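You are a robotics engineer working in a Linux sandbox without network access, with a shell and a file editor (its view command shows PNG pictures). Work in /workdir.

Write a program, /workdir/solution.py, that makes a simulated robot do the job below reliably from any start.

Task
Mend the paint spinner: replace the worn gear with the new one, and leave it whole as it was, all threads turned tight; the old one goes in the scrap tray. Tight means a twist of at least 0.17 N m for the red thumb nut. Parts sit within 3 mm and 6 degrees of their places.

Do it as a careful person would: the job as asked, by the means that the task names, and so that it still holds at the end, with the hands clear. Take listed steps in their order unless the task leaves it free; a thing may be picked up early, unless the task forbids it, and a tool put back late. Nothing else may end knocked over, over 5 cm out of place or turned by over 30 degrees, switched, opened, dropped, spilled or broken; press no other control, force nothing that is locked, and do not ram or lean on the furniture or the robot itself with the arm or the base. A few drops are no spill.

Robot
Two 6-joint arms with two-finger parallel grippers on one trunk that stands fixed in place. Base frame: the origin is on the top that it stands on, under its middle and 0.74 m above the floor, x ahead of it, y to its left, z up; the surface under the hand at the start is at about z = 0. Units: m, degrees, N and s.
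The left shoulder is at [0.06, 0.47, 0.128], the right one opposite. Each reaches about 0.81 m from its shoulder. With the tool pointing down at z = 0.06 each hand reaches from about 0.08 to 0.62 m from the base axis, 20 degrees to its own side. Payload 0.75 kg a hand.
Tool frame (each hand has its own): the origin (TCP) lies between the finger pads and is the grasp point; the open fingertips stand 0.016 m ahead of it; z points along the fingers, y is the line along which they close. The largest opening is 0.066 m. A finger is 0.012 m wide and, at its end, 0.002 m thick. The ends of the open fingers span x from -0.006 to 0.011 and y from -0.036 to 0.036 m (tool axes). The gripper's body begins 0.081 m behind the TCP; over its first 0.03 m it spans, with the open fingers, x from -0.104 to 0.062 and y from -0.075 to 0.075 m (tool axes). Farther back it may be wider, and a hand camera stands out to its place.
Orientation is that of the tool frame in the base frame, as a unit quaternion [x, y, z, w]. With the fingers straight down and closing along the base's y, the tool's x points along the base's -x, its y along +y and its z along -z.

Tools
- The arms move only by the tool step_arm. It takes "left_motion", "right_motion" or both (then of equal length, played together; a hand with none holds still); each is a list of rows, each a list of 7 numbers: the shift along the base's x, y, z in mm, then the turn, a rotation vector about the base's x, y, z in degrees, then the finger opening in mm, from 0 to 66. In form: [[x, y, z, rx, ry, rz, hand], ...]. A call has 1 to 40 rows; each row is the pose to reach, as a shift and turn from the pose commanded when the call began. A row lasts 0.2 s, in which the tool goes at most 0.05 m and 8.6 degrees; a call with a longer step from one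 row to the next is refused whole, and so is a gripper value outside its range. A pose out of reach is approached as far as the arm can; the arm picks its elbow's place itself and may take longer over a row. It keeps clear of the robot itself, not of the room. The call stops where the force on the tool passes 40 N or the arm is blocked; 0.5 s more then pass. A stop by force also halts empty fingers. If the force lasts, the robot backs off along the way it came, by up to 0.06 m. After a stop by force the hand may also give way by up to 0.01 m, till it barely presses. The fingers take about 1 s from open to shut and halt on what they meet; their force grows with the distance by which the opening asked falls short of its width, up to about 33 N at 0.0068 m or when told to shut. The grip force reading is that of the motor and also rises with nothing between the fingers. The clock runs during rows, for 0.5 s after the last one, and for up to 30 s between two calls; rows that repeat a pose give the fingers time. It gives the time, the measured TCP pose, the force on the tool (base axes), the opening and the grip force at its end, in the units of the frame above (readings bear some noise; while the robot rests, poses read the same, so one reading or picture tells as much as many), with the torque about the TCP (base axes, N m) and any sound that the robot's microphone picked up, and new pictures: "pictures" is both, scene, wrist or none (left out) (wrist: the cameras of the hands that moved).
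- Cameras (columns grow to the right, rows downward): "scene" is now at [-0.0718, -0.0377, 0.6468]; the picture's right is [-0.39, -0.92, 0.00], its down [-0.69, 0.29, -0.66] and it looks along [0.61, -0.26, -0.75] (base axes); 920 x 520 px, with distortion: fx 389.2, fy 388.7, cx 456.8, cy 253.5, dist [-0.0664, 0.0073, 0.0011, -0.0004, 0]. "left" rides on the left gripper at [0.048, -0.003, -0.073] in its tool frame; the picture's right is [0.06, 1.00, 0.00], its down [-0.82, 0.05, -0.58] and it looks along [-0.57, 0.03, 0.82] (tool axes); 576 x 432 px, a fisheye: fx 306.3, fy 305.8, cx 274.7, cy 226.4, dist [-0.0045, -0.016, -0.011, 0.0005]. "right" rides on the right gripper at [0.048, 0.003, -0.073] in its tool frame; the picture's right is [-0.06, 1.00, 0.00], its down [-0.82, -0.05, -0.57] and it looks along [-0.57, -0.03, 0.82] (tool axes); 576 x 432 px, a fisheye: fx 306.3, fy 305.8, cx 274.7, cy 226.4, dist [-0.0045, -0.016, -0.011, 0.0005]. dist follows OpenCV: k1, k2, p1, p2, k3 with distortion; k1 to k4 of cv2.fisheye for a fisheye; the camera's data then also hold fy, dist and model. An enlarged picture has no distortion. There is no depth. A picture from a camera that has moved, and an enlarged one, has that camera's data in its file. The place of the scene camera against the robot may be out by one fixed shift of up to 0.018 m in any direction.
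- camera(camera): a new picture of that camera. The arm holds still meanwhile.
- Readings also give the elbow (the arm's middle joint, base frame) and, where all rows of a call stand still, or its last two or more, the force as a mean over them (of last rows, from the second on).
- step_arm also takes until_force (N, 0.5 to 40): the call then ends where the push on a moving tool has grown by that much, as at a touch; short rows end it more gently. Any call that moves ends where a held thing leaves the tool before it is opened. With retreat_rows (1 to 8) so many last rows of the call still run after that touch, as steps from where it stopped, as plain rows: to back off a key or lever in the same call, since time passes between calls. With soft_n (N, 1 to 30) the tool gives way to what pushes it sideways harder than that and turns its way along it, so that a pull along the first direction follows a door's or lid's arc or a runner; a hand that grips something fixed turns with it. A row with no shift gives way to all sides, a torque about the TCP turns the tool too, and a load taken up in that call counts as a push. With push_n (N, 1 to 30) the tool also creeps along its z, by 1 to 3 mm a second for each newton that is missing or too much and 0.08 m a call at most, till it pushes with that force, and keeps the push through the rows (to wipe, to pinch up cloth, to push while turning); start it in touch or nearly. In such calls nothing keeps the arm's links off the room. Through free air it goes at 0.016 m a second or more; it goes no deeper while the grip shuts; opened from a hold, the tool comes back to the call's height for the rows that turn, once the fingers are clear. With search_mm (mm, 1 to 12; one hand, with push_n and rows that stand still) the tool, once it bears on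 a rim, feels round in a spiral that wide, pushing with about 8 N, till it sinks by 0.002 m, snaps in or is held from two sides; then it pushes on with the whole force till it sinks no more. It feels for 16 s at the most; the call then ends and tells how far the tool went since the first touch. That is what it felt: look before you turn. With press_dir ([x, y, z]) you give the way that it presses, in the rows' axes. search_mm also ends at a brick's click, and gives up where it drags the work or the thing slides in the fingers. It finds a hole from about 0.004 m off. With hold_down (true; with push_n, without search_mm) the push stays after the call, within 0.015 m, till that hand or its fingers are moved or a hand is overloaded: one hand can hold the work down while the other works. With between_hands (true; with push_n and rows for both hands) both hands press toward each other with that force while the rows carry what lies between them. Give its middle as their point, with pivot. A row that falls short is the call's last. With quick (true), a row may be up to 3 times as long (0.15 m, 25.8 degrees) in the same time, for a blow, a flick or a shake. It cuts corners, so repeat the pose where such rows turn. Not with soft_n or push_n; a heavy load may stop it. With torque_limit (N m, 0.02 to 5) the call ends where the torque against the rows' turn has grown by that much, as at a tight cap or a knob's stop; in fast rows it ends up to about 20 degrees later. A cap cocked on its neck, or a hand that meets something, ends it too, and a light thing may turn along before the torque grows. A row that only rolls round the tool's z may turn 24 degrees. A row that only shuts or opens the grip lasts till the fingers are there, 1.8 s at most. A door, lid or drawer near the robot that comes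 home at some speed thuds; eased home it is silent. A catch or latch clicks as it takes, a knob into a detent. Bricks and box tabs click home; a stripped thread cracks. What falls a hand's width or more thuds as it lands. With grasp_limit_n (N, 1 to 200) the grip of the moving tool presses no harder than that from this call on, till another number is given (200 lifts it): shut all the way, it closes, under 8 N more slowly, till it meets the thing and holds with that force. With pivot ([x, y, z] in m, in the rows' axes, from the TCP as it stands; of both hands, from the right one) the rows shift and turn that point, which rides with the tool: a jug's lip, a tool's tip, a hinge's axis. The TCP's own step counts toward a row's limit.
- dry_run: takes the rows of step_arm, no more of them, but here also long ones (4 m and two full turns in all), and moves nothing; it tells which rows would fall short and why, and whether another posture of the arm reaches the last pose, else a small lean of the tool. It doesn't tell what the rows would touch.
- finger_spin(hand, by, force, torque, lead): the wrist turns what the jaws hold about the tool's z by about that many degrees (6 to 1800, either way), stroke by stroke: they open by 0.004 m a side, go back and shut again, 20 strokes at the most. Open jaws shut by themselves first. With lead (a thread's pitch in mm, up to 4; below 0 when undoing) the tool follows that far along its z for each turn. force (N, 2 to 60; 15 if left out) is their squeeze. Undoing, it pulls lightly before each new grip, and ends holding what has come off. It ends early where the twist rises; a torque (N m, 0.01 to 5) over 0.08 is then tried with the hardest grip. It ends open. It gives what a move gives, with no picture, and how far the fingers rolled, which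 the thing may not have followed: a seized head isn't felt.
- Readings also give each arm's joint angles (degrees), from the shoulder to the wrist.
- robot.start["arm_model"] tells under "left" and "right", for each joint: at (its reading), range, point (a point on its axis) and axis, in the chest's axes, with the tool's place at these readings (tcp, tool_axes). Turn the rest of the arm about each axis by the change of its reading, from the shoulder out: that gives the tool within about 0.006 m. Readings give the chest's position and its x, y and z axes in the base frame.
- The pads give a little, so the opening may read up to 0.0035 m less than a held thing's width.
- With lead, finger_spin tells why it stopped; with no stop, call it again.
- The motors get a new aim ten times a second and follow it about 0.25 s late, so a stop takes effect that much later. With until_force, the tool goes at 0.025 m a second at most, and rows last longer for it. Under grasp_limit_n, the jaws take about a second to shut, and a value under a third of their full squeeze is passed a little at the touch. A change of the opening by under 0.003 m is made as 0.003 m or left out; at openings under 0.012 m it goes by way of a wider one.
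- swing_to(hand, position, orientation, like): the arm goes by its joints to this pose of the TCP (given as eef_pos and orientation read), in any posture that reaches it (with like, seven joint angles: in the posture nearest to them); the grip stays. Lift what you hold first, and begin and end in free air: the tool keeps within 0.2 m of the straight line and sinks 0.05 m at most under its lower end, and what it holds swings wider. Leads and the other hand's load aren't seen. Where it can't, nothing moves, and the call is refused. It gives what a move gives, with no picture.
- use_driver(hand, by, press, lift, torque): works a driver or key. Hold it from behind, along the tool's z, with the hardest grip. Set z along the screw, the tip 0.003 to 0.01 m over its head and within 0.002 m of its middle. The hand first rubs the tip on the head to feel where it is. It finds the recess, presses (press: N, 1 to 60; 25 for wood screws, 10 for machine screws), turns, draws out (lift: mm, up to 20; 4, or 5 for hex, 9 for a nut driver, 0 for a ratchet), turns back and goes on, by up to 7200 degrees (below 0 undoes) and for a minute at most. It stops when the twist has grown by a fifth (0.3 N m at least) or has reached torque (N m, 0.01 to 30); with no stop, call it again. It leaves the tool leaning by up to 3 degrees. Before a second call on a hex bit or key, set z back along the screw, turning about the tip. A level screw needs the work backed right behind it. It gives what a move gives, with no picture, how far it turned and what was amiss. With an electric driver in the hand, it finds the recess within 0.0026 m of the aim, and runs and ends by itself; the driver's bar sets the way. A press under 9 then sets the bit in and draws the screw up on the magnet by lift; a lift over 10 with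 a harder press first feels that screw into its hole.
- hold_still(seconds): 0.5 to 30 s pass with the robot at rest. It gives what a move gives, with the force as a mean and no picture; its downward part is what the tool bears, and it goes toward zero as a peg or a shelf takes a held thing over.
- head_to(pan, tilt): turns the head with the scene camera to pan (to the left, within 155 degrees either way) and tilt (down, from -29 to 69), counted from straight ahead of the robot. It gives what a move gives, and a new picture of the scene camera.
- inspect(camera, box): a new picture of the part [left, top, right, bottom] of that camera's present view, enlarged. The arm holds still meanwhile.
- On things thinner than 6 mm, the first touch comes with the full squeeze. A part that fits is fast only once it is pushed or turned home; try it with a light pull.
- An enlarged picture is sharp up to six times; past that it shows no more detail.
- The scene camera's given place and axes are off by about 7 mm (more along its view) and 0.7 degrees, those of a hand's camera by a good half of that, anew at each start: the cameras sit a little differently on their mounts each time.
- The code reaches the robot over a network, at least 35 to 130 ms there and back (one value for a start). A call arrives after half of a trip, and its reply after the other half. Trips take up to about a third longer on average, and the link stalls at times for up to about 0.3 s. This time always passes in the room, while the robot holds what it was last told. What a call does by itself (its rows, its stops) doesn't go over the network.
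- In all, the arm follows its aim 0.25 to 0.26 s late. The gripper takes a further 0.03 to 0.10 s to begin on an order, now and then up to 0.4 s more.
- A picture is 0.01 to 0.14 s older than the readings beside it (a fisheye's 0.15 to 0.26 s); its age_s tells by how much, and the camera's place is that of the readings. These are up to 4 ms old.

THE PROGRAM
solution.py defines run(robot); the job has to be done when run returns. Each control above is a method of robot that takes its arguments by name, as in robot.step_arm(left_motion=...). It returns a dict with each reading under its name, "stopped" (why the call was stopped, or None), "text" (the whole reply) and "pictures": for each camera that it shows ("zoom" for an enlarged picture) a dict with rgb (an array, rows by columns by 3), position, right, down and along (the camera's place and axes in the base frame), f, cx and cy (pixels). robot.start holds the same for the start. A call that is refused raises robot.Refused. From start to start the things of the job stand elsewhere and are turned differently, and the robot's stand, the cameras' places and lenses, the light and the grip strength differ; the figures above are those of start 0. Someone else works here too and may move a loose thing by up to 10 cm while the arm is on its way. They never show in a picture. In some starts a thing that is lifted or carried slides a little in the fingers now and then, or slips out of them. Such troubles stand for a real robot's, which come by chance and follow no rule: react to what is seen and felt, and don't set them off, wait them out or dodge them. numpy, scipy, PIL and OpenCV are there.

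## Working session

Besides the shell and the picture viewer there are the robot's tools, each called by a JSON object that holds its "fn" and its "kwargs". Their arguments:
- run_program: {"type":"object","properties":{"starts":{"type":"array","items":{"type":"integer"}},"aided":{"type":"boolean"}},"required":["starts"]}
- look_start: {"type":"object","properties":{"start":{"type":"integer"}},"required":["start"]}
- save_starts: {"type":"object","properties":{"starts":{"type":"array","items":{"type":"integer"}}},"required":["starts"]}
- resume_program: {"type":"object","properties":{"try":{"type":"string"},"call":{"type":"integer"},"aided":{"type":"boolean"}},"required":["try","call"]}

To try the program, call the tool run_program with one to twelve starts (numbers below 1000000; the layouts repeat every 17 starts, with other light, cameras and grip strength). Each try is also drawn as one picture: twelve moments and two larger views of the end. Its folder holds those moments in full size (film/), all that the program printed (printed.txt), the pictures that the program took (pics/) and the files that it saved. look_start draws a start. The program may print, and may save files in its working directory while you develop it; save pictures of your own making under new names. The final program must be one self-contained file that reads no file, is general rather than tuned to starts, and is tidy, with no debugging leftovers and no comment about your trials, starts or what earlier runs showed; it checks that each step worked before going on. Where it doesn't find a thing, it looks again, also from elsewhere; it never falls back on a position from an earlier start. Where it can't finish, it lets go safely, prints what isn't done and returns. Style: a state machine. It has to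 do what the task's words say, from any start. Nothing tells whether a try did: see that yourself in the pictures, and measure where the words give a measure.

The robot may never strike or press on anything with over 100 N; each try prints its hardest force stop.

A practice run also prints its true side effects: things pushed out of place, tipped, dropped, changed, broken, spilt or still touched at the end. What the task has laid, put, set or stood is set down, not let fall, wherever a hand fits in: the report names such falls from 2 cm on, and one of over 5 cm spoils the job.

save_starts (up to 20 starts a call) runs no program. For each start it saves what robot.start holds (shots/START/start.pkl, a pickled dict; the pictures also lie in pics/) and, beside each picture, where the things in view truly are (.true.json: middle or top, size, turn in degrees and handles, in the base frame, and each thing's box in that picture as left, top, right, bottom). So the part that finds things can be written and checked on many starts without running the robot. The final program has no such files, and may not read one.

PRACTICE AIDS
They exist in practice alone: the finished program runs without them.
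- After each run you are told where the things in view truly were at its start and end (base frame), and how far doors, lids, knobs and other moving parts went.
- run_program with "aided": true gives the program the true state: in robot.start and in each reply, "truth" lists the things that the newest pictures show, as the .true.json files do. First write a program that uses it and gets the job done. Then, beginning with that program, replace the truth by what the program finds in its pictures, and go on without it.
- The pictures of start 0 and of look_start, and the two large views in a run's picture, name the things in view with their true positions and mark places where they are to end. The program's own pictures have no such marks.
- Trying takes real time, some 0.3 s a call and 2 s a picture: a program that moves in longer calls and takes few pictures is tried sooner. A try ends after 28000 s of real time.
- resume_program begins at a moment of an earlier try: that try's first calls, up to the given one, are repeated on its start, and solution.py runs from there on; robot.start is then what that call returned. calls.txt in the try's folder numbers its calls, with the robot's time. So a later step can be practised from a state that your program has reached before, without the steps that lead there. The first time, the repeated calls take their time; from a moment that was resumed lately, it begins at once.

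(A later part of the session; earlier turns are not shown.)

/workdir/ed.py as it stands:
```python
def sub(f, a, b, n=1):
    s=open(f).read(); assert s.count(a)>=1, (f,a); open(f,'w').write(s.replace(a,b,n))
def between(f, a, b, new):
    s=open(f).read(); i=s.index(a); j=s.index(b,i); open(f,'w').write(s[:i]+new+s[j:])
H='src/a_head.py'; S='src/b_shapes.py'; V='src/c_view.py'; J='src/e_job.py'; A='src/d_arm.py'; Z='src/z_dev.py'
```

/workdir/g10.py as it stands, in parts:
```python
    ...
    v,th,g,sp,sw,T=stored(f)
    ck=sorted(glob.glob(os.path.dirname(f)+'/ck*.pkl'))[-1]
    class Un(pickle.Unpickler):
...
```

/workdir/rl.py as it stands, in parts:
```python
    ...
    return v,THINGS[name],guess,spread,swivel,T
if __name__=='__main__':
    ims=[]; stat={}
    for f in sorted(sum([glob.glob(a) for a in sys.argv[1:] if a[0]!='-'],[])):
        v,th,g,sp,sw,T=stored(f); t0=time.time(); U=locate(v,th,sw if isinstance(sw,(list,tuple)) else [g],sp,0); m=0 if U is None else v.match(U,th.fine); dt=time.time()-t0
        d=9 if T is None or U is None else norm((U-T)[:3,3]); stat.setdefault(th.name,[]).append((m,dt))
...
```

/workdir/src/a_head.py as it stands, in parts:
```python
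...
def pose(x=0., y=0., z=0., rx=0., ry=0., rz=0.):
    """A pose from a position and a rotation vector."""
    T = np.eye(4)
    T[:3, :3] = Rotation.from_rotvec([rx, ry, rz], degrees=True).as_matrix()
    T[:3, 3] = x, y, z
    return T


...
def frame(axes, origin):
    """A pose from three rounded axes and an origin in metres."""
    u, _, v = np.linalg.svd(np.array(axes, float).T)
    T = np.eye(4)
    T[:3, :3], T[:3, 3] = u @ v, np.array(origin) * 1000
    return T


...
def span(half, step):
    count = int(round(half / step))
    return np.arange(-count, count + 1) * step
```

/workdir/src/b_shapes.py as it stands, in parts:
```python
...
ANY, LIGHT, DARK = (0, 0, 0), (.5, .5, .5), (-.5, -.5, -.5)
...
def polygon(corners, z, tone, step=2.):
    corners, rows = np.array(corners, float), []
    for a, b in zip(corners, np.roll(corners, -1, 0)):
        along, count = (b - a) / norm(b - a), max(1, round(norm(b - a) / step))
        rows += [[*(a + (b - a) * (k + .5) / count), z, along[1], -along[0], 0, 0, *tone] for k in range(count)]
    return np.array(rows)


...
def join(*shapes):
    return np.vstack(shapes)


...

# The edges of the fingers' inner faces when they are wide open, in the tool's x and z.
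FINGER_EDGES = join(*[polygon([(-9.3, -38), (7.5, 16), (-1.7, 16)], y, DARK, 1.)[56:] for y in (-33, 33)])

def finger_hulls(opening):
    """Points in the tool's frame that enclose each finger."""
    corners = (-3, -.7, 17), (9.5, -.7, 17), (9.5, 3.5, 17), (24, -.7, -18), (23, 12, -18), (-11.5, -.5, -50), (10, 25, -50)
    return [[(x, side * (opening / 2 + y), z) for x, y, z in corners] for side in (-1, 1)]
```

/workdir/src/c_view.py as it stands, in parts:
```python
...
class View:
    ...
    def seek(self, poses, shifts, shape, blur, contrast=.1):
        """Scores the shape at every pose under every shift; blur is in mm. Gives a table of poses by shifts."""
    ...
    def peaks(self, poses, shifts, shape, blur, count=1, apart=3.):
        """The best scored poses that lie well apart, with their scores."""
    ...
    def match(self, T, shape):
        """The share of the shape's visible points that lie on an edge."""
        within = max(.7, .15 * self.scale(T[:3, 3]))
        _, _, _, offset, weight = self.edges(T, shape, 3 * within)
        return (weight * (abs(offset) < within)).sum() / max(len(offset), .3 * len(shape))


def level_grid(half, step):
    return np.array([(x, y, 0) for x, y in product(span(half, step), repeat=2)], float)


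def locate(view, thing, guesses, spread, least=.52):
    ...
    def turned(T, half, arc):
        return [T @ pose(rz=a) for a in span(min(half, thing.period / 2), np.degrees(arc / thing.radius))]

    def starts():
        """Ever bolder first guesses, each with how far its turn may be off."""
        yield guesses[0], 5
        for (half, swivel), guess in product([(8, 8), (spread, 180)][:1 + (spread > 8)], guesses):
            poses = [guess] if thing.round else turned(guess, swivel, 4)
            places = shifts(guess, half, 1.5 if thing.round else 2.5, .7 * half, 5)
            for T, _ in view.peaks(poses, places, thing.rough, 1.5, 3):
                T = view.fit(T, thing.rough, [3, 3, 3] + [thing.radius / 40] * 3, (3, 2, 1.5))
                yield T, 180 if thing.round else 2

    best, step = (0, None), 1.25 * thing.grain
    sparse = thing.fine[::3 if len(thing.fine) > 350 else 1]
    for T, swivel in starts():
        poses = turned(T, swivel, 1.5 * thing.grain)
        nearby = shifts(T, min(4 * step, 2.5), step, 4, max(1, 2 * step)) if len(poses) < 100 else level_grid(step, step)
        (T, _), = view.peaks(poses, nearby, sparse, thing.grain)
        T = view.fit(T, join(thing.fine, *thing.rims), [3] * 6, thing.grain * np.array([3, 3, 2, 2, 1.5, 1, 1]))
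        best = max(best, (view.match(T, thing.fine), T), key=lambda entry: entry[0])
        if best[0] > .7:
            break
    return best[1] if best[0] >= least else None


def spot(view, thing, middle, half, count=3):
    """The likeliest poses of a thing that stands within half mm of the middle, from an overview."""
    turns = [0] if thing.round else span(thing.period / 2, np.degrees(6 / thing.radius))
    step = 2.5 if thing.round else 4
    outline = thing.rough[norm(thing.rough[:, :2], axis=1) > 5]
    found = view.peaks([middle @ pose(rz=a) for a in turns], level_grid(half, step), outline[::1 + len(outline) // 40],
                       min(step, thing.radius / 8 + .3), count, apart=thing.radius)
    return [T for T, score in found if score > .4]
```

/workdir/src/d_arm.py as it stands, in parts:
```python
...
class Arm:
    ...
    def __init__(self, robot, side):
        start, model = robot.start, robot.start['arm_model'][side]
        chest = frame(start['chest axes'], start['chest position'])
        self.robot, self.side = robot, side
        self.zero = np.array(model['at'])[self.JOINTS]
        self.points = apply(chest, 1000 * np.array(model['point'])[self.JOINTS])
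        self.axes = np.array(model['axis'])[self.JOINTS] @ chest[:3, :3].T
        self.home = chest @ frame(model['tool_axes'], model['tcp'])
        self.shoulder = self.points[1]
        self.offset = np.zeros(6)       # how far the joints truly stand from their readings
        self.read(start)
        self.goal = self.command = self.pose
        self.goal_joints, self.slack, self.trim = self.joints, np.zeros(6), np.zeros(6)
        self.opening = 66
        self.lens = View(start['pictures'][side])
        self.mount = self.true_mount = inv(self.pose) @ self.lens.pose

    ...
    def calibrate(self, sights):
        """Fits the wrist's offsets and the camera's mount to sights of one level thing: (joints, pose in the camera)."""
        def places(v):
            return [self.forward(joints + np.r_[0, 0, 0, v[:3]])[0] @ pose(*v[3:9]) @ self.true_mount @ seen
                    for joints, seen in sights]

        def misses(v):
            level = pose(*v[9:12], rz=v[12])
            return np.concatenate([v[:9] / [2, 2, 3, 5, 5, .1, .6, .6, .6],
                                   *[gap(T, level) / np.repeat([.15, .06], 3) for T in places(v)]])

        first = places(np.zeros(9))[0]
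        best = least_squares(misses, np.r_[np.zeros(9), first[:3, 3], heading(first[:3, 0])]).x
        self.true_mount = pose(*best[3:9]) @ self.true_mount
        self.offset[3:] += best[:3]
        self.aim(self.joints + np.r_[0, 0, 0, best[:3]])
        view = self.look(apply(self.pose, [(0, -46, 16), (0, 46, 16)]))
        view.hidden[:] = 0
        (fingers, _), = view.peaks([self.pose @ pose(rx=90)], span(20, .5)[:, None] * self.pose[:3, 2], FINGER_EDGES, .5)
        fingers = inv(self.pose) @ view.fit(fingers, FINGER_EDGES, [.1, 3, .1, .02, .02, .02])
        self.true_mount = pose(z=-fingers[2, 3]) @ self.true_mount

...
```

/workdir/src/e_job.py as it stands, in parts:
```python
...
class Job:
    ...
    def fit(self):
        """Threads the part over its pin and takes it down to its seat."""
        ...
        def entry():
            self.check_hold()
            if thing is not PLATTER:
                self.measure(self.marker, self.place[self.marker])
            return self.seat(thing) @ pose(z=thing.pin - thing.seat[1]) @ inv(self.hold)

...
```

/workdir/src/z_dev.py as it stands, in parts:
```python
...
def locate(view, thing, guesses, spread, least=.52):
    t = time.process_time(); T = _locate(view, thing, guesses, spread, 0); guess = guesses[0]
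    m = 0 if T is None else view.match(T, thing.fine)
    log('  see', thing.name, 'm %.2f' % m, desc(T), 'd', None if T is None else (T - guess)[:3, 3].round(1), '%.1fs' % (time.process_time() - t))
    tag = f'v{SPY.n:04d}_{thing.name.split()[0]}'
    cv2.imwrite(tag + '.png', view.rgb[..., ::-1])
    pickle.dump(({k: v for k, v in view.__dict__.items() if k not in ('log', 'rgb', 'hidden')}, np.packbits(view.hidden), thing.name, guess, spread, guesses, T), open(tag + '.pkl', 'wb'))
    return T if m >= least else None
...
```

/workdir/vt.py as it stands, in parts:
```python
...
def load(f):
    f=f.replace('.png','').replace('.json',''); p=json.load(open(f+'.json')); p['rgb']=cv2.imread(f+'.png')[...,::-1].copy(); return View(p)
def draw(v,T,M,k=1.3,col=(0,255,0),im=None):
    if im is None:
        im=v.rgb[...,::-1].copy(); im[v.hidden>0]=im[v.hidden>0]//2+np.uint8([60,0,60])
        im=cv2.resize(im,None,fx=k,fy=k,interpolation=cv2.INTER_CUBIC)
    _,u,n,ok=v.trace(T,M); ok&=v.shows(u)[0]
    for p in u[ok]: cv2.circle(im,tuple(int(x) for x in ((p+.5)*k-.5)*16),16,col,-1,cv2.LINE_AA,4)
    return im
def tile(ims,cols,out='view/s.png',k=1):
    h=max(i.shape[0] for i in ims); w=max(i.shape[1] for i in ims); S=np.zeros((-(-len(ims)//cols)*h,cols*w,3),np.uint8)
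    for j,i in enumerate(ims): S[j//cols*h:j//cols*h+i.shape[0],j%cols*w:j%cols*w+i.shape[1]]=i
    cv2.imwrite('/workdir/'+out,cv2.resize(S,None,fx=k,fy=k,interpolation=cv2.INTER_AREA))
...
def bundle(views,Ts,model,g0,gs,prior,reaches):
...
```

```bash
cd /workdir && for s in 0 1 2 5 7 8; do echo "== $s"; grep -v "^\[" runs/019_start$s/printed.txt | cut -c1-150; grep "mount" runs/019_start$s/printed.txt | cut -c1-200; done; echo; sed -n '/STATE CALIBRATE/,/STATE UNSCREW/p' runs/019_start2/printed.txt | grep "see\|mount" | cut -c1-150
```

```text
== 0
SCREW_ON: the arm stopped short (stopped in row 8 (right hand): the held thing left the tool; the commanded pose is now the measured one)
SCREW_ON: the arm stopped short (stopped in row 8 (right hand): the held thing left the tool; the commanded pose is now the measured one)
TIGHTEN: the arm stopped short (stopped in row 1 (right hand): the held thing left the tool; the commanded pose is now the measured one)
SCREW_ON: the arm stopped short (stopped in row 5 (right hand): the held thing left the tool; the commanded pose is now the measured one)
SCREW_ON: the arm stopped short (stopped in row 14 (right hand): the held thing left the tool; the commanded pose is now the measured one)
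Not done: tighten the nut.
[21 29s]   mount [-0.17  1.16  0.61  0.44 -0.23 -0.1 ] offset [-0.45 -0.6  -2.53] scene [-5.28  5.6  -0.  ] board [ 350.7 -132.4    0. ] tilt [0. 0.] yaw 0.0
== 1
FIT: the spinner is not where it should be
FIT: the spinner is not where it should be
FIT: the spinner is not where it should be
FIT: the spinner is not where it should be
FIT: the spinner is not where it should be
Not done: fit the new gear, fit the black gear, fit the bridge, fit the platter, fit the red nut, tighten the nut, put the spinner back.
[21 32s]   mount [ 1.33  3.7   0.21 -0.26  0.33 -0.11] offset [-0.37  1.62 -2.7 ] scene [-4.09  7.06 -0.  ] board [347.9 -50.9   0. ] tilt [0. 0.] yaw 0.0
== 2
UNSCREW: the arm stopped short (stopped in row 4 (right hand): the held thing left the tool; the commanded pose is now the measured one)
UNSCREW: the fingers have not got the red nut
PICK: the fingers have not got the black gear
FIT: the spinner is not where it should be
FIT: the spinner is not where it should be
Not done: fit the new gear, fit the black gear, fit the bridge, fit the platter, fit the red nut, tighten the nut.
[21 30s]   mount [-0.64  1.12 -6.81  0.19  0.03 -0.13] offset [-0.18  0.72 -3.13] scene [ -1.04 -10.51   0.  ] board [335.  -72.5   0. ] tilt [0. 0.] yaw 0.0
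== 5
SCREW_ON: the arm stopped short (stopped in row 8 (right hand): the held thing left the tool; the commanded pose is now the measured one)
SCREW_ON: the arm stopped short (stopped in row 8 (right hand): the held thing left the tool; the commanded pose is now the measured one)
SCREW_ON: the arm stopped short (stopped in row 9 (right hand): the held thing left the tool; the commanded pose is now the measured one)
SCREW_ON: the arm stopped short (stopped in row 9 (right hand): the held thing left the tool; the commanded pose is now the measured one)
SCREW_ON: the arm stopped short (stopped in row 14 (right hand): the held thing left the tool; the commanded pose is now the measured one)
Not done: tighten the nut.
[21 30s]   mount [ 2.36  2.71 -1.55 -0.31 -0.3  -0.12] offset [ 1.    1.16 -3.09] scene [-16.03  -2.95  -0.  ] board [324.  -88.9   0. ] tilt [0. 0.] yaw 0.0
== 7
PICK: the arm stopped short (stopped in row 10 (right hand): the held thing left the tool; the commanded pose is now the measured one)
FIT: the platter missed its pin
FIT: the platter missed its pin
PICK: the platter is not where it should be
PICK: the arm stopped short (stopped in row 9 (right hand): the arm was blocked (upper arm on something outside); the commanded pose is now the measur
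Not done: fit the platter, fit the red nut, tighten the nut, put the spinner back.
[21 35s]   mount [  7.22   0.27 -13.91  -0.74  -0.07   0.05] offset [ 3.57 -1.16  1.35] scene [-16.16   9.71  -0.  ] board [331.8 -40.3   0. ] tilt [0. 0.] yaw -1.0
== 8
FIT: the spinner is not where it should be
PICK: the arm stopped short (stopped in row 10 (right hand): the held thing left the tool; the commanded pose is now the measured one)
PICK: the arm stopped short (stopped in row 9 (right hand): the arm was blocked (upper arm on something outside); the commanded pose is now the measur
PICK: the arm stopped short (stopped in row 9 (right hand): the arm was blocked (upper arm on something outside); the commanded pose is now the measur
PICK: the arm stopped short (stopped in row 9 (right hand): the arm was blocked (upper arm on something outside); the commanded pose is now the measur
Not done: fit the platter, fit the red nut, tighten the nut.
[21 30s]   mount [-0.83  0.77 -3.97 -0.06 -0.02 -0.05] offset [-0.42 -1.33 -1.35] scene [15.73 -3.26  0.  ] board [351.7 -61.3   0. ] tilt [0. 0.] yaw 1.0

[5 13s]   see platter m 1.00 [308.1 -46.6  61.1] tilt [-0.3 -1. ] yaw 11.1 d [ 0.6 -6.6  3.1] 0.5s
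[8 16s]   see platter m 1.00 [307.5 -45.5  61.4] tilt [-0.1 -0.6] yaw 11.1 d [-0.7  1.1  0.3] 0.2s
[11 21s]   see platter m 1.00 [306.1 -46.6  61.4] tilt [-0.4 -0.8] yaw 11.1 d [-1.4 -1.1 -0.1] 0.2s
[14 24s]   see platter m 1.00 [306.5 -50.5  61. ] tilt [ 0.1 -0.8] yaw 11.1 d [ 0.4 -3.9 -0.4] 0.2s
[17 26s]   see platter m 1.00 [310.4 -46.4  61.6] tilt [-0.2 -0.8] yaw 11.2 d [3.9 4.1 0.6] 0.1s
[21 30s]   see platter m 1.00 [306.5 -50.5  68. ] tilt [-0.  0.] yaw 14.4 d [-3.9 -4.1  6.4] 0.1s
[21 30s]   mount [-0.64  1.12 -6.81  0.19  0.03 -0.13] offset [-0.18  0.72 -3.13] scene [ -1.04 -10.51   0.  ] board [335.  -72.5   0. ] tilt [0. 0.] 
[23 31s]   see platter m 1.00 [307.  -49.6  69.2] tilt [-0.1 -0.1] yaw 14.4 d [0.5 0.9 1.2] 0.1s
```

```bash
cd /workdir && for s in 1 2; do grep "see spinner" runs/019_start$s/printed.txt | cut -c1-110 | head -14; done; python3 rl.py runs/019_start1/v0332_spinner.pkl runs/019_start1/v0329_spinner.pkl runs/019_start2/v0304_spinner.pkl runs/019_start5/v0228_spinner.pkl runs/019_start5/v0318_spinner.pkl runs/019_start5/v0306_spinner.pkl -d
```

```text
[138 200s]   see spinner m 0.69 [363.6 -80.9   7.1] tilt [ 0.2 -0.1] yaw -79.4 d [ 0.3  0.4 -0.3] 2.4s
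[161 235s]   see spinner m 0.70 [363.4 -80.9   7.2] tilt [ 0.1 -0.1] yaw -79.4 d [-0.2  0.   0.1] 0.6s
[191 278s]   see spinner m 0.71 [363.8 -80.6   6.8] tilt [-0.1 -0.1] yaw -79.3 d [ 0.3  0.2 -0.4] 0.6s
[231 332s]   see spinner m 0.79 [363.4 -80.9   7. ] tilt [ 0.1 -0.3] yaw -79.5 d [-0.4 -0.3  0.2] 0.5s
[234 334s]   see spinner m 0.59 [362.8 -81.    7.1] tilt [ 0.1 -0.2] yaw -79.5 d [-0.5 -0.1  0.1] 1.1s
[237 339s]   see spinner m 0.48 [363.3 -81.5   7.2] tilt [ 0.1 -0.2] yaw -79.5 d [ 0.4 -0.5  0.1] 1.1s
[240 345s]   see spinner m 0.76 [363.2 -81.2   7. ] tilt [ 0.1 -0.3] yaw -79.5 d [ 0.3 -0.2 -0.1] 0.6s
[243 347s]   see spinner m 0.56 [362.9 -80.8   7.3] tilt [ 0.1 -0.2] yaw -79.5 d [-0.3  0.4  0.3] 1.3s
[246 352s]   see spinner m 0.54 [363.3 -81.3   7. ] tilt [ 0.1 -0.2] yaw -79.5 d [ 0.5 -0.5 -0.2] 1.3s
[249 357s]   see spinner m 0.52 [363.1 -81.4   7.3] tilt [ 0.1 -0.2] yaw -79.5 d [-0.3 -0.1  0.2] 1.4s
[254 368s]   see spinner m 0.56 [363.1 -81.4   7.1] tilt [ 0.1 -0.2] yaw -79.5 d [-0.  -0.  -0.1] 1.2s
[258 376s]   see spinner m 0.47 [362.2 -82.5   8.6] tilt [ 0.1 -0.1] yaw -78.7 d [-0.9 -1.   1.4] 1.2s
[282 412s]   see spinner m 0.79 [362.2 -82.4   7.2] tilt [ 0.3 -0.1] yaw -79.5 d [-0.9 -1.   0. ] 0.5s
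[285 414s]   see spinner m 0.59 [362.8 -81.    7.3] tilt [ 0.1 -0.2] yaw -79.5 d [0.7 1.4 0.1] 1.0s
[178 273s]   see spinner m 0.58 [306.8 -49.5  17.2] tilt [ 0.  -0.5] yaw -76.3 d [ 0.6  3.4 -0.1] 2.3s
[204 313s]   see spinner m 0.80 [309.7 -49.7  17.3] tilt [-0.5 -0.5] yaw -76.2 d [ 2.8 -0.2  0.1] 0.3s
[218 330s]   see spinner m 0.76 [306.4 -52.4  17.3] tilt [ 0.1 -0. ] yaw -76.3 d [-3.3 -2.6 -0. ] 0.6s
[244 365s]   see spinner m 0.79 [307.  -51.4  17.7] tilt [-0.  -0.1] yaw -76.3 d [0.7 0.9 0.4] 0.2s
[289 432s]   see spinner m 0.78 [306.6 -51.4  17.3] tilt [-0.1 -0.1] yaw -76.2 d [-0.4  0.1 -0.4] 0.2s
[292 434s]   see spinner m 0.59 [306.6 -52.1  17.2] tilt [-0.1 -0.2] yaw -76.3 d [-0.  -0.7 -0.1] 1.0s
[295 438s]   see spinner m 0.49 [303.9 -52.3  12.6] tilt [2.2 0.3] yaw -75.3 d [-2.8 -0.1 -4.6] 1.0s
[298 444s]   see spinner m 0.82 [307.6 -50.5  17.4] tilt [-0.2 -0.3] yaw -76.2 d [0.9 1.7 0.2] 0.2s
[301 446s]   see spinner m 0.65 [306.5 -52.1  17.3] tilt [-0.1 -0.2] yaw -76.2 d [-1.1 -1.6 -0.1] 1.2s
[304 451s]   see spinner m 0.42 [307.3 -51.2  15.5] tilt [-0.8 -1.9] yaw -76.3 d [ 0.9  0.8 -1.8] 1.0s
019_start1/v0329_spinner.pkl old 0.56 new 0.56 [362.91 -80.81   7.34] tilt [ 0.08 -0.2 ] yaw -79.5 [-1.11 -0.18  0.2 ] moved 0.0 1.2s
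019_start1/v0332_spinner.pkl old 0.50 new 0.50 [363.27 -81.25   7.11] tilt [ 0.06 -0.19] yaw -79.4 [ 0.36 -0.44 -0.22] moved 0.0 1.1s
019_start2/v0304_spinner.pkl old 0.42 new 0.42 [307.31 -51.23  15.52] tilt [-0.83 -1.95] yaw -76.3 [ 0.85  0.84 -1.81] moved 0.0 1.1s
019_start5/v0228_spinner.pkl old 0.56 new 0.56 [316.96 -60.7    7.28] tilt [-0.01 -0.13] yaw -40.9 [ 0.58 -0.76  0.26] moved 0.0 1.1s
019_start5/v0306_spinner.pkl old 0.63 new 0.63 [316.44 -60.21   6.77] tilt [ 0.47 -0.49] yaw -40.9 [ 0.24 -0.14 -0.11] moved 0.0 1.1s
019_start5/v0318_spinner.pkl old 0.62 new 0.62 [316.28 -60.35   6.97] tilt [ 0.09 -0.2 ] yaw -40.7 [0.49 0.98 0.12] moved 0.0 2.4s
spinner 6 [0.42 0.46 0.56 0.63] t [1.13 2.41]
```

View /workdir/view/s.png

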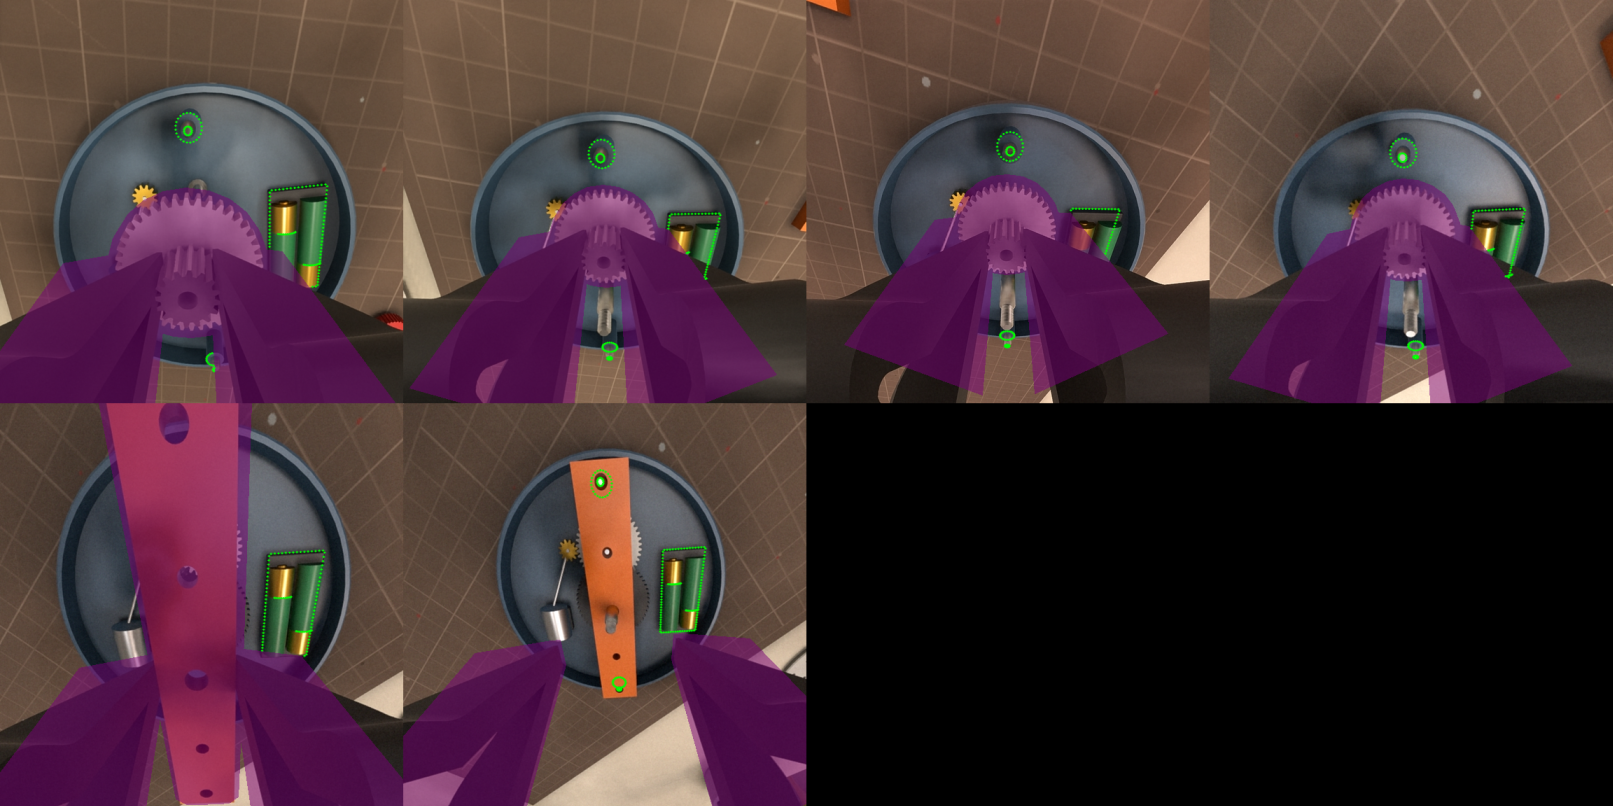

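```bash
cd /workdir && ls runs/019_start2/pics | head -30; sed -n '/STATE UNSCREW/,/STATE PICK red/p' runs/019_start2/printed.txt | grep -v "settle\|move" | cut -c1-170 | head -50; head -24 runs/019_start2/calls.txt | cut -c1-150
```

```text
000_left.json
000_left.png
000_right.json
000_right.png
000_scene.json
000_scene.png
003_scene.json
003_scene.png
006_zoom.json
006_zoom.png
009_zoom.json
009_zoom.png
013_zoom.json
013_zoom.png
016_zoom.json
016_zoom.png
020_zoom.json
020_zoom.png
022_zoom.json
022_zoom.png
024_zoom.json
024_zoom.png
027_zoom.json
027_zoom.png
029_zoom.json
029_zoom.png
034_zoom.json
034_zoom.png
038_zoom.json
038_zoom.png
[23 31s] STATE UNSCREW red nut real 71
[25 32s]   see platter m 1.00 [306.9 -49.8  67.8] tilt [-0.1 -0.1] yaw 14.4 d [-0.1 -0.1 -1.4] 0.2s
[29 42s]   see red nut m 0.92 [305.3 -50.9  88.5] tilt [0.1 0.2] yaw 17.7 d [-1.6 -1.1  0.7] 0.3s
[32 49s]   see red nut m 0.91 [305.8 -50.   88.5] tilt [-0. -0.] yaw 17.7 d [ 0.5  1.  -0.1] 0.3s
[36 58s]   see red nut m 0.92 [305.9 -49.6  88.6] tilt [-0.  -0.1] yaw 17.7 d [0.1 0.3 0.1] 0.3s
[37 60s]     press [306.7 -49.4 109.4] e [ 0.88  0.58  1.53  0.24 -0.27  0.2 ] w 46.0 F [0.3, 0.9, 2.9]
[38 60s]     press [306.7 -49.7 108.1] e [ 0.91  0.33  1.52  0.3  -0.26  0.11] w 46.0 F [1.3, 2.3, 3.4]
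[40 61s]   see platter m 1.00 [305.7 -50.2  68.2] tilt [0.  0.1] yaw 14.4 d [-1.2 -0.4  0.4] 0.2s
[41 61s]   see red nut m 0.89 [305.9 -49.8  88.5] tilt [0. 0.] yaw 17.7 d [ 0.  -0.2 -0.1] 0.3s
[42 63s]     grip [306.1 -49.  108.2] e [-0.59  0.7   0.1   0.07 -0.09 -0.  ] w 22.3 F [-0.5, -1.1, -0.1] q7 156.8 wound -0.091 tw -0.01
[43 67s]     roll [306.5 -49.2 108.7] e [-0.2   0.5  -0.29  0.07 -0.1  -0.68] w 22.3 F [1.7, 3.7, -1.1] q7 -159.2 wound -0.161 tw 0.11
[44 68s]     grip [306.4 -49.7 108.8] e [-0.3  -0.   -0.18 -0.11  0.08 -0.17] w 34.3 F [0.8, 1.9, -0.9] q7 -159.8 wound -0.098 tw 0.03
[45 71s]     roll [305.8 -49.8 109.2] e [-0.89 -0.1   0.22 -0.08  0.06  0.49] w 34.3 F [0.2, -0.9, -0.2] q7 159.6 wound -0.031 tw -0.08
[46 71s]   see platter m 1.00 [306.5 -49.   68.2] tilt [-0.1 -0.2] yaw 14.2 d [ 0.8  1.1 -0. ] 0.2s
[47 71s]   see red nut m 0.90 [306.  -49.8  89.3] tilt [ 0.1 -0. ] yaw 13.9 d [0.1 0.  0.9] 0.3s
[48 73s]     grip [306.2 -48.7 109.7] e [-0.49  1.    0.7   0.15 -0.05  0.17] w 22.2 F [1.8, 3.9, -0.1] q7 159.9 wound -0.068 tw -0.00
[49 75s] !! step_arm stopped in row 4 (right hand): the held thing left the tool; the commanded pose is now the measured one [] {}
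[50 75s]     roll [305.6 -48.8 117.1] e [-0.3  -0.2   0.91 -0.21  0.15 -0.23] w 0.0 F [0.3, -0.5, -4.4] q7 73.8 wound -0.065 tw -0.08
UNSCREW: the arm stopped short (stopped in row 4 (right hand): the held thing left the tool; the commanded pose is now the measured one)
[50 75s] STATE RECOVER red nut real 208
[52 77s]     grip [305.2 -49.7 117.9] e [-0.4  -0.9   0.82 -0.34  0.05 -0.  ] w 22.0 F [-4.6, -8.0, -2.8] q7 73.8 wound -0.084 tw -0.07
[53 78s] STATE UNSCREW red nut real 215
[55 82s]   see platter m 1.00 [307.2 -49.6  68.3] tilt [-0.1 -0.1] yaw 14.4 d [ 0.7 -0.6  0.1] 0.1s
[59 92s]   see red nut m 0.92 [305.8 -49.7  89.6] tilt [-0.  -0.2] yaw 14.3 d [-0.2  0.1  0.2] 0.3s
[60 93s]     press [307.  -50.  108.1] e [-0.13 -0.33 -0.4  -0.14 -0.03  0.2 ] w 46.0 F [-3.4, -5.0, 0.4]
[62 94s]   see platter m 1.00 [305.9 -49.6  68.2] tilt [-0. -0.] yaw 14.4 d [-1.2  0.  -0. ] 0.2s
[63 94s]   see red nut m 0.91 [305.8 -49.6  89.4] tilt [-0. -0.] yaw 14.3 d [-0.   0.1 -0.1] 0.3s
[64 96s]     grip [307.5 -50.  110.6] e [ 0.5  -0.    2.5  -0.09 -0.07 -0.  ] w 0.0 F [-1.6, -3.5, -0.4] q7 159.8 wound -0.072 tw -0.07
UNSCREW: the fingers have not got the red nut
[64 96s] STATE RECOVER red nut real 248
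[66 98s]     grip [307.2 -50.  111.4] e [-0.3 -0.   0.8 -0.  -0.  -0. ] w 22.0 F [-0.4, -1.7, -0.4] q7 159.9 wound -0.074 tw -0.05
[67 100s] STATE UNSCREW red nut real 252
[70 106s]   see platter m 1.00 [306.9 -49.6  68.1] tilt [-0.1 -0.1] yaw 14.4 d [ 1.   0.  -0.1] 0.2s
[74 116s]   see red nut m 0.90 [305.9 -50.   89.5] tilt [-0. -0.] yaw 14.3 d [ 0.1 -0.4  0.1] 0.2s
[86 149s]   see red nut m 0.92 [305.5 -50.5  89.4] tilt [0. 0.] yaw 14.3 d [-0.4 -0.5 -0.2] 0.3s
[87 150s]     press [305.6 -51.6 110. ] e [-1.45 -1.61  0.14 -0.37  0.28 -0.19] w 46.0 F [-3.6, -5.2, 0.4]
[88 151s]     press [305.9 -50.9 109.3] e [-1.11 -0.82  1.87  0.11  0.02 -0.19] w 46.0 F [-1.1, -0.7, 2.4]
[89 152s]     press [305.9 -50.9 106.8] e [-1.07 -0.76  1.11  0.05  0.03 -0.19] w 46.0 F [-2.2, -2.3, 1.0]
[91 153s]   see platter m 1.00 [306.  -49.8  68. ] tilt [-0.1 -0. ] yaw 14.4 d [-0.9 -0.2 -0.1] 0.2s
[92 153s]   see red nut m 0.90 [305.9 -49.8  89.3] tilt [ 0. -0.] yaw 14.3 d [ 0.3  0.7 -0.1] 0.3s
[93 155s]     grip [305.5 -51.6 106.5] e [-0.4  -0.7  -0.29 -0.23  0.11 -0.  ] w 22.4 F [-1.1, -0.4, 0.2] q7 160.2 wound -0.089 tw 0.01
[94 158s]     roll [303.6 -50.7 107.1] e [-2.3   0.19 -0.58 -0.06  0.38 -0.63] w 22.3 F [-0.4, 1.2, -0.2] q7 -159.3 wound -0.164 tw 0.15
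[95 159s]     grip [303.8 -50.9 107.2] e [-2.1  -0.01 -0.48 -0.17  0.35 -0.16] w 34.3 F [1.4, 4.5, -0.6] q7 -159.7 wound -0.114 tw 0.06
[96 163s]     roll [304.5 -50.2 107. ] e [-1.4   0.7  -0.69  0.02  0.16  0.54] w 34.3 F [5.5, 8.2, 0.2] q7 159.5 wound -0.038 tw -0.07
[97 163s]   see platter m 1.00 [305.  -50.4  68.2] tilt [0.  0.1] yaw 14.8 d [-1.  -0.6  0.2] 0.2s
[98 163s]   see red nut m 0.91 [305.  -49.8  90.3] tilt [ 0. -0.] yaw 15.1 d [-0.8 -0.   1. ] 0.3s
[99 165s]     grip [304.7 -51.9 106.9] e [-1.2  -1.   -0.77 -0.3   0.2   0.13] w 22.7 F [4.3, 6.5, 1.5] q7 159.9 wound -0.079 tw 0.00
[100 168s]     roll [304.3 -52.8 107.8] e [-1.6  -1.91 -0.75 -0.61  0.2  -0.74] w 22.4 F [-0.6, 0.9, 0.4] q7 -159.1 wound -0.183 tw 0.12
[101 169s]     grip [304.6 -52.4 107.9] e [-1.3  -1.51 -0.65 -0.5   0.24  0.09] w 34.4 F [-1.2, -1.2, -1.1] q7 -160.0 wound -0.085 tw 0.10
[102 172s]     roll [304.4 -52.2 108.2] e [-1.5  -1.3  -0.36 -0.37  0.29  0.7 ] w 34.4 F [0.4, 0.0, -0.8] q7 159.3 wound -0.014 tw -0.07
1 2.5 s swing_to
2 3.9 s swing_to
3 5.0 s head_to
4 13.0 s step_arm
5 13.1 s inspect
6 15.3 s step_arm
7 16.5 s step_arm
8 16.5 s inspect
9 19.5 s step_arm
10 20.7 s step_arm
11 20.7 s inspect
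12 22.5 s step_arm
13 24.0 s step_arm
14 24.0 s inspect
15 24.9 s step_arm
16 26.5 s step_arm
17 26.6 s inspect
18 28.1 s step_arm
19 28.3 s inspect
20 29.7 s step_arm
21 29.7 s inspect
22 31.0 s step_arm
23 31.1 s inspect
24 32.4 s step_arm
```

```bash
cd /workdir && cat > f1.py <<'E'
from vt import *
import glob,sys
class Un(pickle.Unpickler):
    def persistent_load(s,p): return p
def fingerpics():
  for run in sorted(glob.glob('runs/01[789]_start*')+glob.glob('runs/02*_start*')):
    cks=sorted(glob.glob(run+'/ck*.pkl'))
    if len(cks)<3 or not cks[0].endswith('0000.pkl'): continue
    try: d,a,_,_=Un(open(cks[2],'rb')).load()
    except Exception as e: continue
    f=sorted(glob.glob(run+'/pics/*zoom.png'))[5]; v=load(f); v.pose=a['true_mount']
    yield run,v
if __name__=='__main__':
  ims=[]
  for run,v in fingerpics():
    sh=span(20,.5)[:,None]*np.array([0,0,1.])
    t=v.seek([pose(rx=90)],sh,FINGER_EDGES,.5)[0]
    print(run,'best %.1f %.2f'%(sh[t.argmax(),2],t.max()),np.round(t[::4],2))
    ims.append(draw(v,pose(rx=90),FINGER_EDGES,1))
  tile(ims[-8:],4,k=.55)
E
python3 f1.py
```

```text
runs/017_start0 best -0.5 0.77 [0.25 0.29 0.34 0.4  0.45 0.51 0.58 0.63 0.69 0.74 0.77 0.73 0.66 0.54 0.47 0.47 0.45 0.42 0.4  0.38 0.35]
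runs/017_start3 best 1.5 0.78 [0.29 0.35 0.41 0.44 0.47 0.52 0.57 0.61 0.67 0.73 0.77 0.77 0.72 0.64 0.57 0.52 0.47 0.4  0.29 0.22 0.16]
runs/017_start7 best 0.5 0.55 [-0.03  0.01  0.03  0.04  0.1   0.16  0.26  0.38  0.47  0.52  0.54  0.52  0.5   0.48  0.45  0.41  0.36  0.32  0.29  0.27  0.24]
runs/017_start9 best 2.5 0.81 [0.07 0.12 0.2  0.3  0.35 0.42 0.5  0.54 0.62 0.72 0.77 0.8  0.76 0.75 0.73 0.7  0.64 0.56 0.46 0.38 0.33]
runs/018_start0 best 2.0 0.82 [0.19 0.23 0.28 0.33 0.38 0.43 0.49 0.56 0.64 0.75 0.8  0.82 0.75 0.68 0.68 0.61 0.53 0.43 0.36 0.28 0.21]
runs/018_start7 best 0.0 0.88 [0.12 0.17 0.24 0.34 0.46 0.56 0.66 0.74 0.82 0.87 0.88 0.85 0.8  0.73 0.68 0.63 0.57 0.48 0.39 0.3  0.23]
runs/019_start0 best 1.0 0.82 [0.22 0.26 0.3  0.35 0.4  0.46 0.51 0.59 0.67 0.76 0.81 0.82 0.76 0.7  0.65 0.58 0.5  0.41 0.34 0.27 0.21]
runs/019_start1 best 1.5 0.76 [0.35 0.36 0.39 0.42 0.45 0.48 0.53 0.58 0.65 0.71 0.76 0.76 0.68 0.59 0.52 0.46 0.4  0.35 0.29 0.24 0.19]
runs/019_start2 best -4.0 0.73 [0.14 0.21 0.27 0.38 0.52 0.64 0.72 0.72 0.73 0.7  0.67 0.63 0.57 0.51 0.42 0.35 0.28 0.23 0.18 0.13 0.09]
runs/019_start5 best -0.5 0.86 [0.13 0.2  0.3  0.39 0.49 0.54 0.62 0.7  0.81 0.85 0.86 0.81 0.74 0.69 0.63 0.6  0.53 0.44 0.31 0.18 0.11]
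runs/019_start7 best -0.5 0.88 [0.17 0.23 0.32 0.41 0.53 0.62 0.7  0.77 0.83 0.87 0.87 0.84 0.8  0.71 0.65 0.58 0.5  0.4  0.31 0.25 0.19]
runs/019_start8 best 1.5 0.87 [0.07 0.11 0.16 0.21 0.29 0.4  0.52 0.62 0.73 0.82 0.86 0.86 0.84 0.78 0.71 0.65 0.57 0.47 0.39 0.32 0.25]
```

View /workdir/view/s.png

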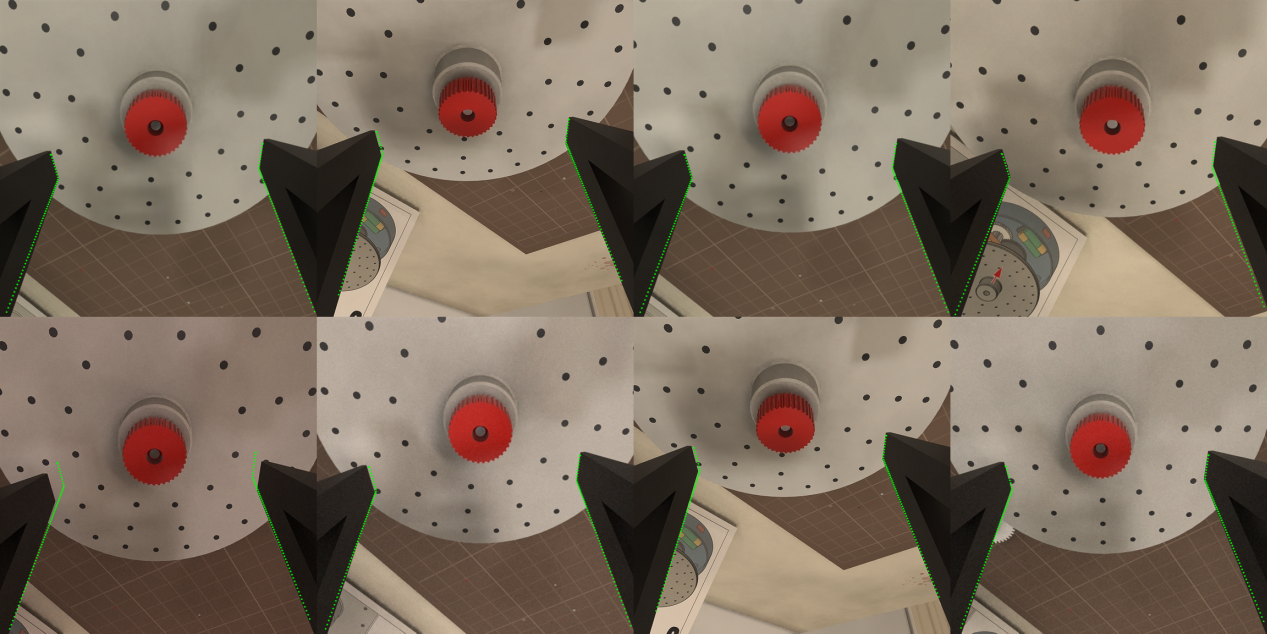

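```bash
cd /workdir && cat > f2.py <<'E'
from f1 import *
def model(g):
    c=[(g[0],33+g[1]),(g[2],33+g[3]),(g[4],33+g[5]),(g[6],33+14)]
    rows=[]
    for side in (1,-1):
        for a,b,n in zip(c,c[1:],(10,9,12)):
            a,b=np.array(a),np.array(b); t=(b-a)/norm(b-a)
            rows+=[[*(a+(b-a)*(k+.5)/n)*[1,side],16,t[1],-t[0]*side,0,0,*DARK] for k in range(n)]
    return np.array(rows)
P=[(r,v) for r,v in fingerpics() if '019_start2' not in r]
g0=np.array([-14,4,-1.7,0,7.5,0,6.5]); 
g,Ts=bundle([v for r,v in P],[np.eye(4)]*len(P),model,g0,np.array([.05,9,3,.05,3,.3,9]),np.array([.3,.3,1,.05,.05,.05]),[14,10,6,4,3,2])
for (r,v),T in zip(P,Ts): print(r,T[:3,3],v.match(T,model(g)))
tile([draw(v,T,model(g),1) for (r,v),T in zip(P,Ts)][-4:],2,k=1)
E
python3 f2.py
```

```text
geom [-14.     5.7   -1.5    0.03   8.77   0.11   4.56] rms 0.452
runs/017_start0 [ 0.4  -0.76 -0.43] 0.6767277448532559
runs/017_start3 [ 0.28  0.32 -0.07] 0.8373821848687238
runs/017_start7 [-1.09  0.09 -4.29] 0.5524002209732182
runs/017_start9 [-0.18 -0.03  0.  ] 0.6768267937309204
runs/018_start0 [0.14 0.17 0.18] 0.8550344001666105
runs/018_start7 [-0.26 -0.37 -0.68] 0.8528485847955104
runs/019_start0 [0.32 0.19 0.27] 0.8074878598063278
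runs/019_start1 [0.23 0.28 0.34] 0.6612070437700008
runs/019_start5 [-0.11 -0.25 -0.92] 0.7835063010313719
runs/019_start7 [-0.01 -0.47 -0.66] 0.8372661858317406
runs/019_start8 [ 0.29 -0.33  0.18] 0.7286960680651803
```

View /workdir/view/s.png

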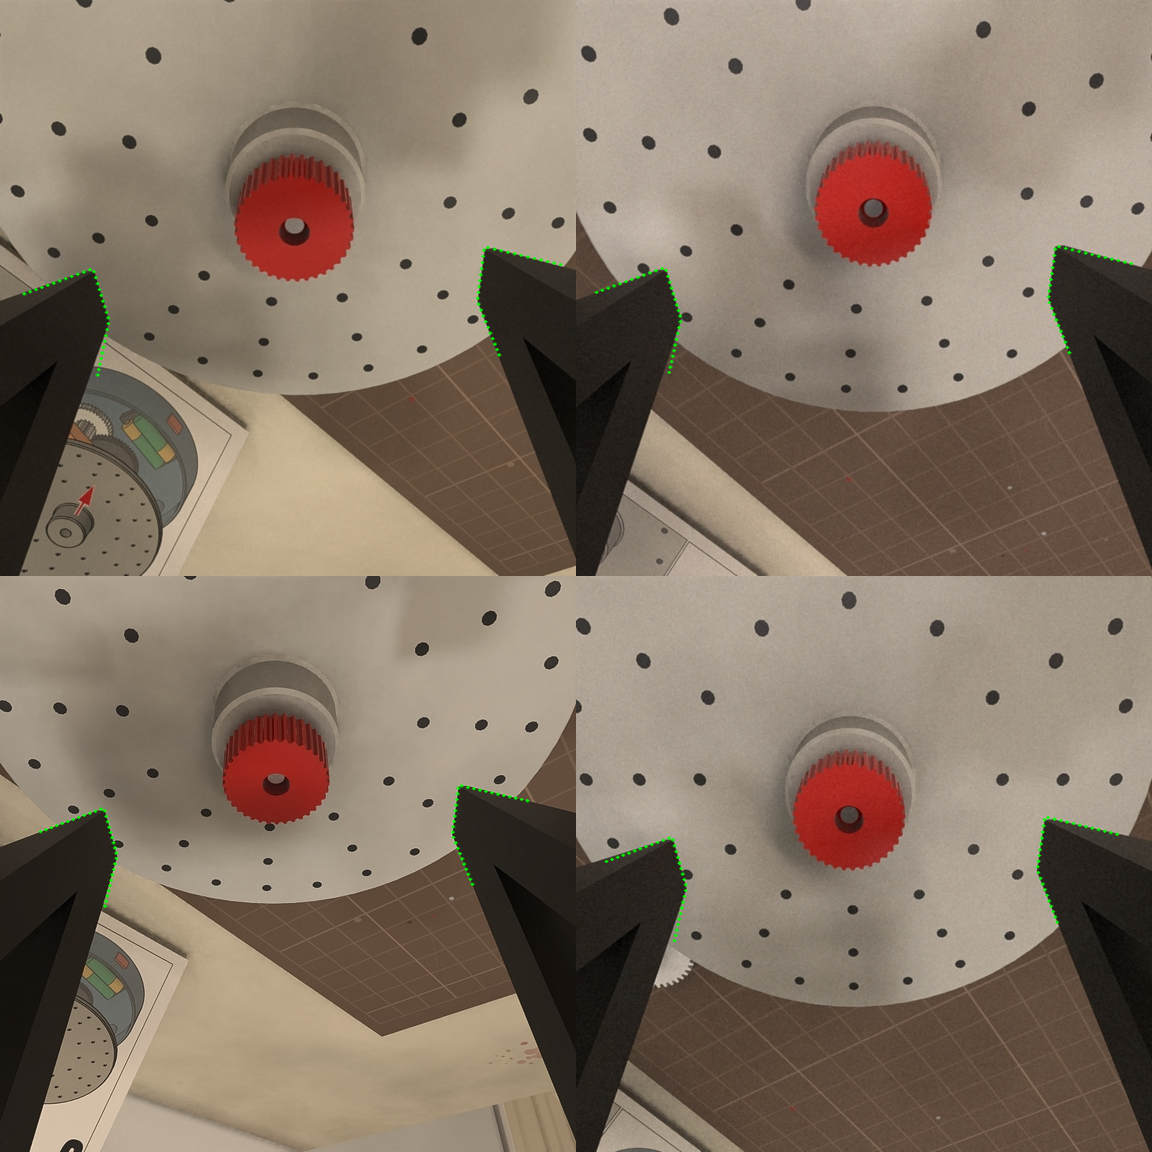

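```bash
cd /workdir && python3 - <<'E'
from ed import *
between(S,"# The edges of the fingers' inner faces","def finger_hulls",'''# The outline of the wide open fingertips as the hand's camera sees it, in the tool's frame.
FINGER_TIP = polygon([(-10.5, 37.1), (-1.5, 33), (8.8, 33.1), (4.6, 47)], 16, DARK, 1.)[:35]
FINGER_TIPS = join(FINGER_TIP, FINGER_TIP * [1, -1, 1, 1, -1, 1, 1, 1, 1, 1])


''')
between(A,"        (fingers, _), = view.peaks(","        self.true_mount = pose(z=-fingers",'''        shifts = np.array(list(product(span(1.5, .5), span(1, .5), span(20, .5)))) @ self.pose[:3, :3].T
        (fingers, _), = view.peaks([self.pose], shifts, FINGER_TIPS, .4)
        fingers = inv(self.pose) @ view.fit(fingers, FINGER_TIPS, [.3, .3, 3, .05, .05, .05])
''')
between(V,"    best, step =","def spot(",'''    best, step = (0, None), 1.25 * thing.grain
    edges = join(thing.fine, *thing.rims)
    telling = thing.fine if spread > 8 else edges
    for T, swivel in starts():
        poses = turned(T, swivel, 1.5 * thing.grain)
        nearby = shifts(T, min(4 * step, 2.5), step, 4, max(1, 2 * step)) if len(poses) < 100 else level_grid(step, step)
        (T, _), = view.peaks(poses, nearby, telling[::3 if len(telling) > 350 else 1], thing.grain)
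        T = view.fit(T, edges, [3] * 6, thing.grain * np.array([3, 3, 2, 2, 1.5, 1, 1]))
        best = max(best, (view.match(T, telling), T), key=lambda entry: entry[0])
        if best[0] > .7:
            break
    return best[1] if best[0] >= least else None


''')
sub(Z,"m = 0 if T is None else view.match(T, thing.fine)","m = 0 if T is None else view.match(T, thing.fine if spread > 8 else join(thing.fine, *thing.rims))")
sub('rl.py',"m=0 if U is None else v.match(U,th.fine)","m=0 if U is None else v.match(U,th.fine if sp>8 else join(th.fine,*th.rims))")
E
cat > f3.py <<'E'
from f1 import *
for run,view in fingerpics():
    shifts = np.array(list(product(span(1.5, .5), span(1, .5), span(20, .5))))
    (F,sc),=view.peaks([np.eye(4)],shifts,FINGER_TIPS,.4); G=view.fit(F,FINGER_TIPS,[.3,.3,3,.05,.05,.05])
    print(run,F[:3,3],'%.2f'%sc,G[:3,3],'%.2f'%view.match(G,FINGER_TIPS))
E
python3 f3.py; python3 rl.py 'runs/019_start[125]/v*spinner.pkl' -q
```

```text
runs/017_start0 [ 0.5 -1.  -0.5] 0.91 [ 0.56 -0.85 -0.61] 0.78
runs/017_start3 [ 0.5  0.  -0.5] 0.90 [ 0.34  0.31 -0.23] 0.87
runs/017_start7 [-0.5 -1.  -7. ] 0.57 [-0.27 -0.79 -8.  ] 0.37
runs/017_start9 [-0.5  0.   0. ] 0.89 [-0.43  0.03  0.08] 0.66
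runs/018_start0 [0. 0. 0.] 0.92 [0.14 0.17 0.11] 0.87
runs/018_start7 [-0.5 -0.5 -0.5] 0.92 [-0.28 -0.37 -0.73] 0.87
runs/019_start0 [0.5 0.  0. ] 0.92 [0.35 0.19 0.19] 0.87
runs/019_start1 [0.5 0.  0. ] 0.91 [0.29 0.3  0.2 ] 0.71
runs/019_start2 [-0.5 -1.  -9. ] 0.92 [-0.59 -0.7  -8.88] 0.83
runs/019_start5 [ 0.  -0.5 -1.5] 0.90 [-0.09 -0.26 -1.02] 0.80
runs/019_start7 [ 0.  -0.5 -1. ] 0.92 [-0.01 -0.47 -0.75] 0.87
runs/019_start8 [ 0.5 -0.5 -0.5] 0.92 [ 0.34 -0.37  0.07] 0.77
019_start1/v0258_spinner.pkl old 0.47 new 0.72 [363.11 -81.24   7.4 ] tilt [ 0.11 -0.24] yaw -132.2 [0.02 0.18 0.28] moved 1.9 0.7s
019_start1/v0297_spinner.pkl old 0.36 new 0.70 [363.24 -81.4    7.33] tilt [ 0.09 -0.09] yaw -132.2 [ 0.27 -0.39  0.2 ] moved 2.5 1.5s
019_start2/v0178_spinner.pkl old 0.58 new 0.58 [306.84 -49.5   17.23] tilt [ 0.01 -0.51] yaw -76.3 [ 0.63  3.37 -0.06] moved 0.0 2.5s
019_start2/v0295_spinner.pkl old 0.49 new 0.76 [306.32 -52.27  17.36] tilt [-0.07 -0.24] yaw -76.2 [-0.31 -0.13  0.12] moved 5.4 0.3s
019_start2/v0304_spinner.pkl old 0.42 new 0.71 [306.55 -52.19  17.41] tilt [-0.03 -0.26] yaw -76.2 [ 0.09 -0.11  0.08] moved 2.2 0.3s
019_start5/v0318_spinner.pkl old 0.62 new 0.62 [316.28 -60.35   6.97] tilt [ 0.09 -0.2 ] yaw -40.7 [0.49 0.98 0.12] moved 0.0 2.5s
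spinner 51 [0.58 0.67 0.73 0.84] t [0.33 2.55]
```

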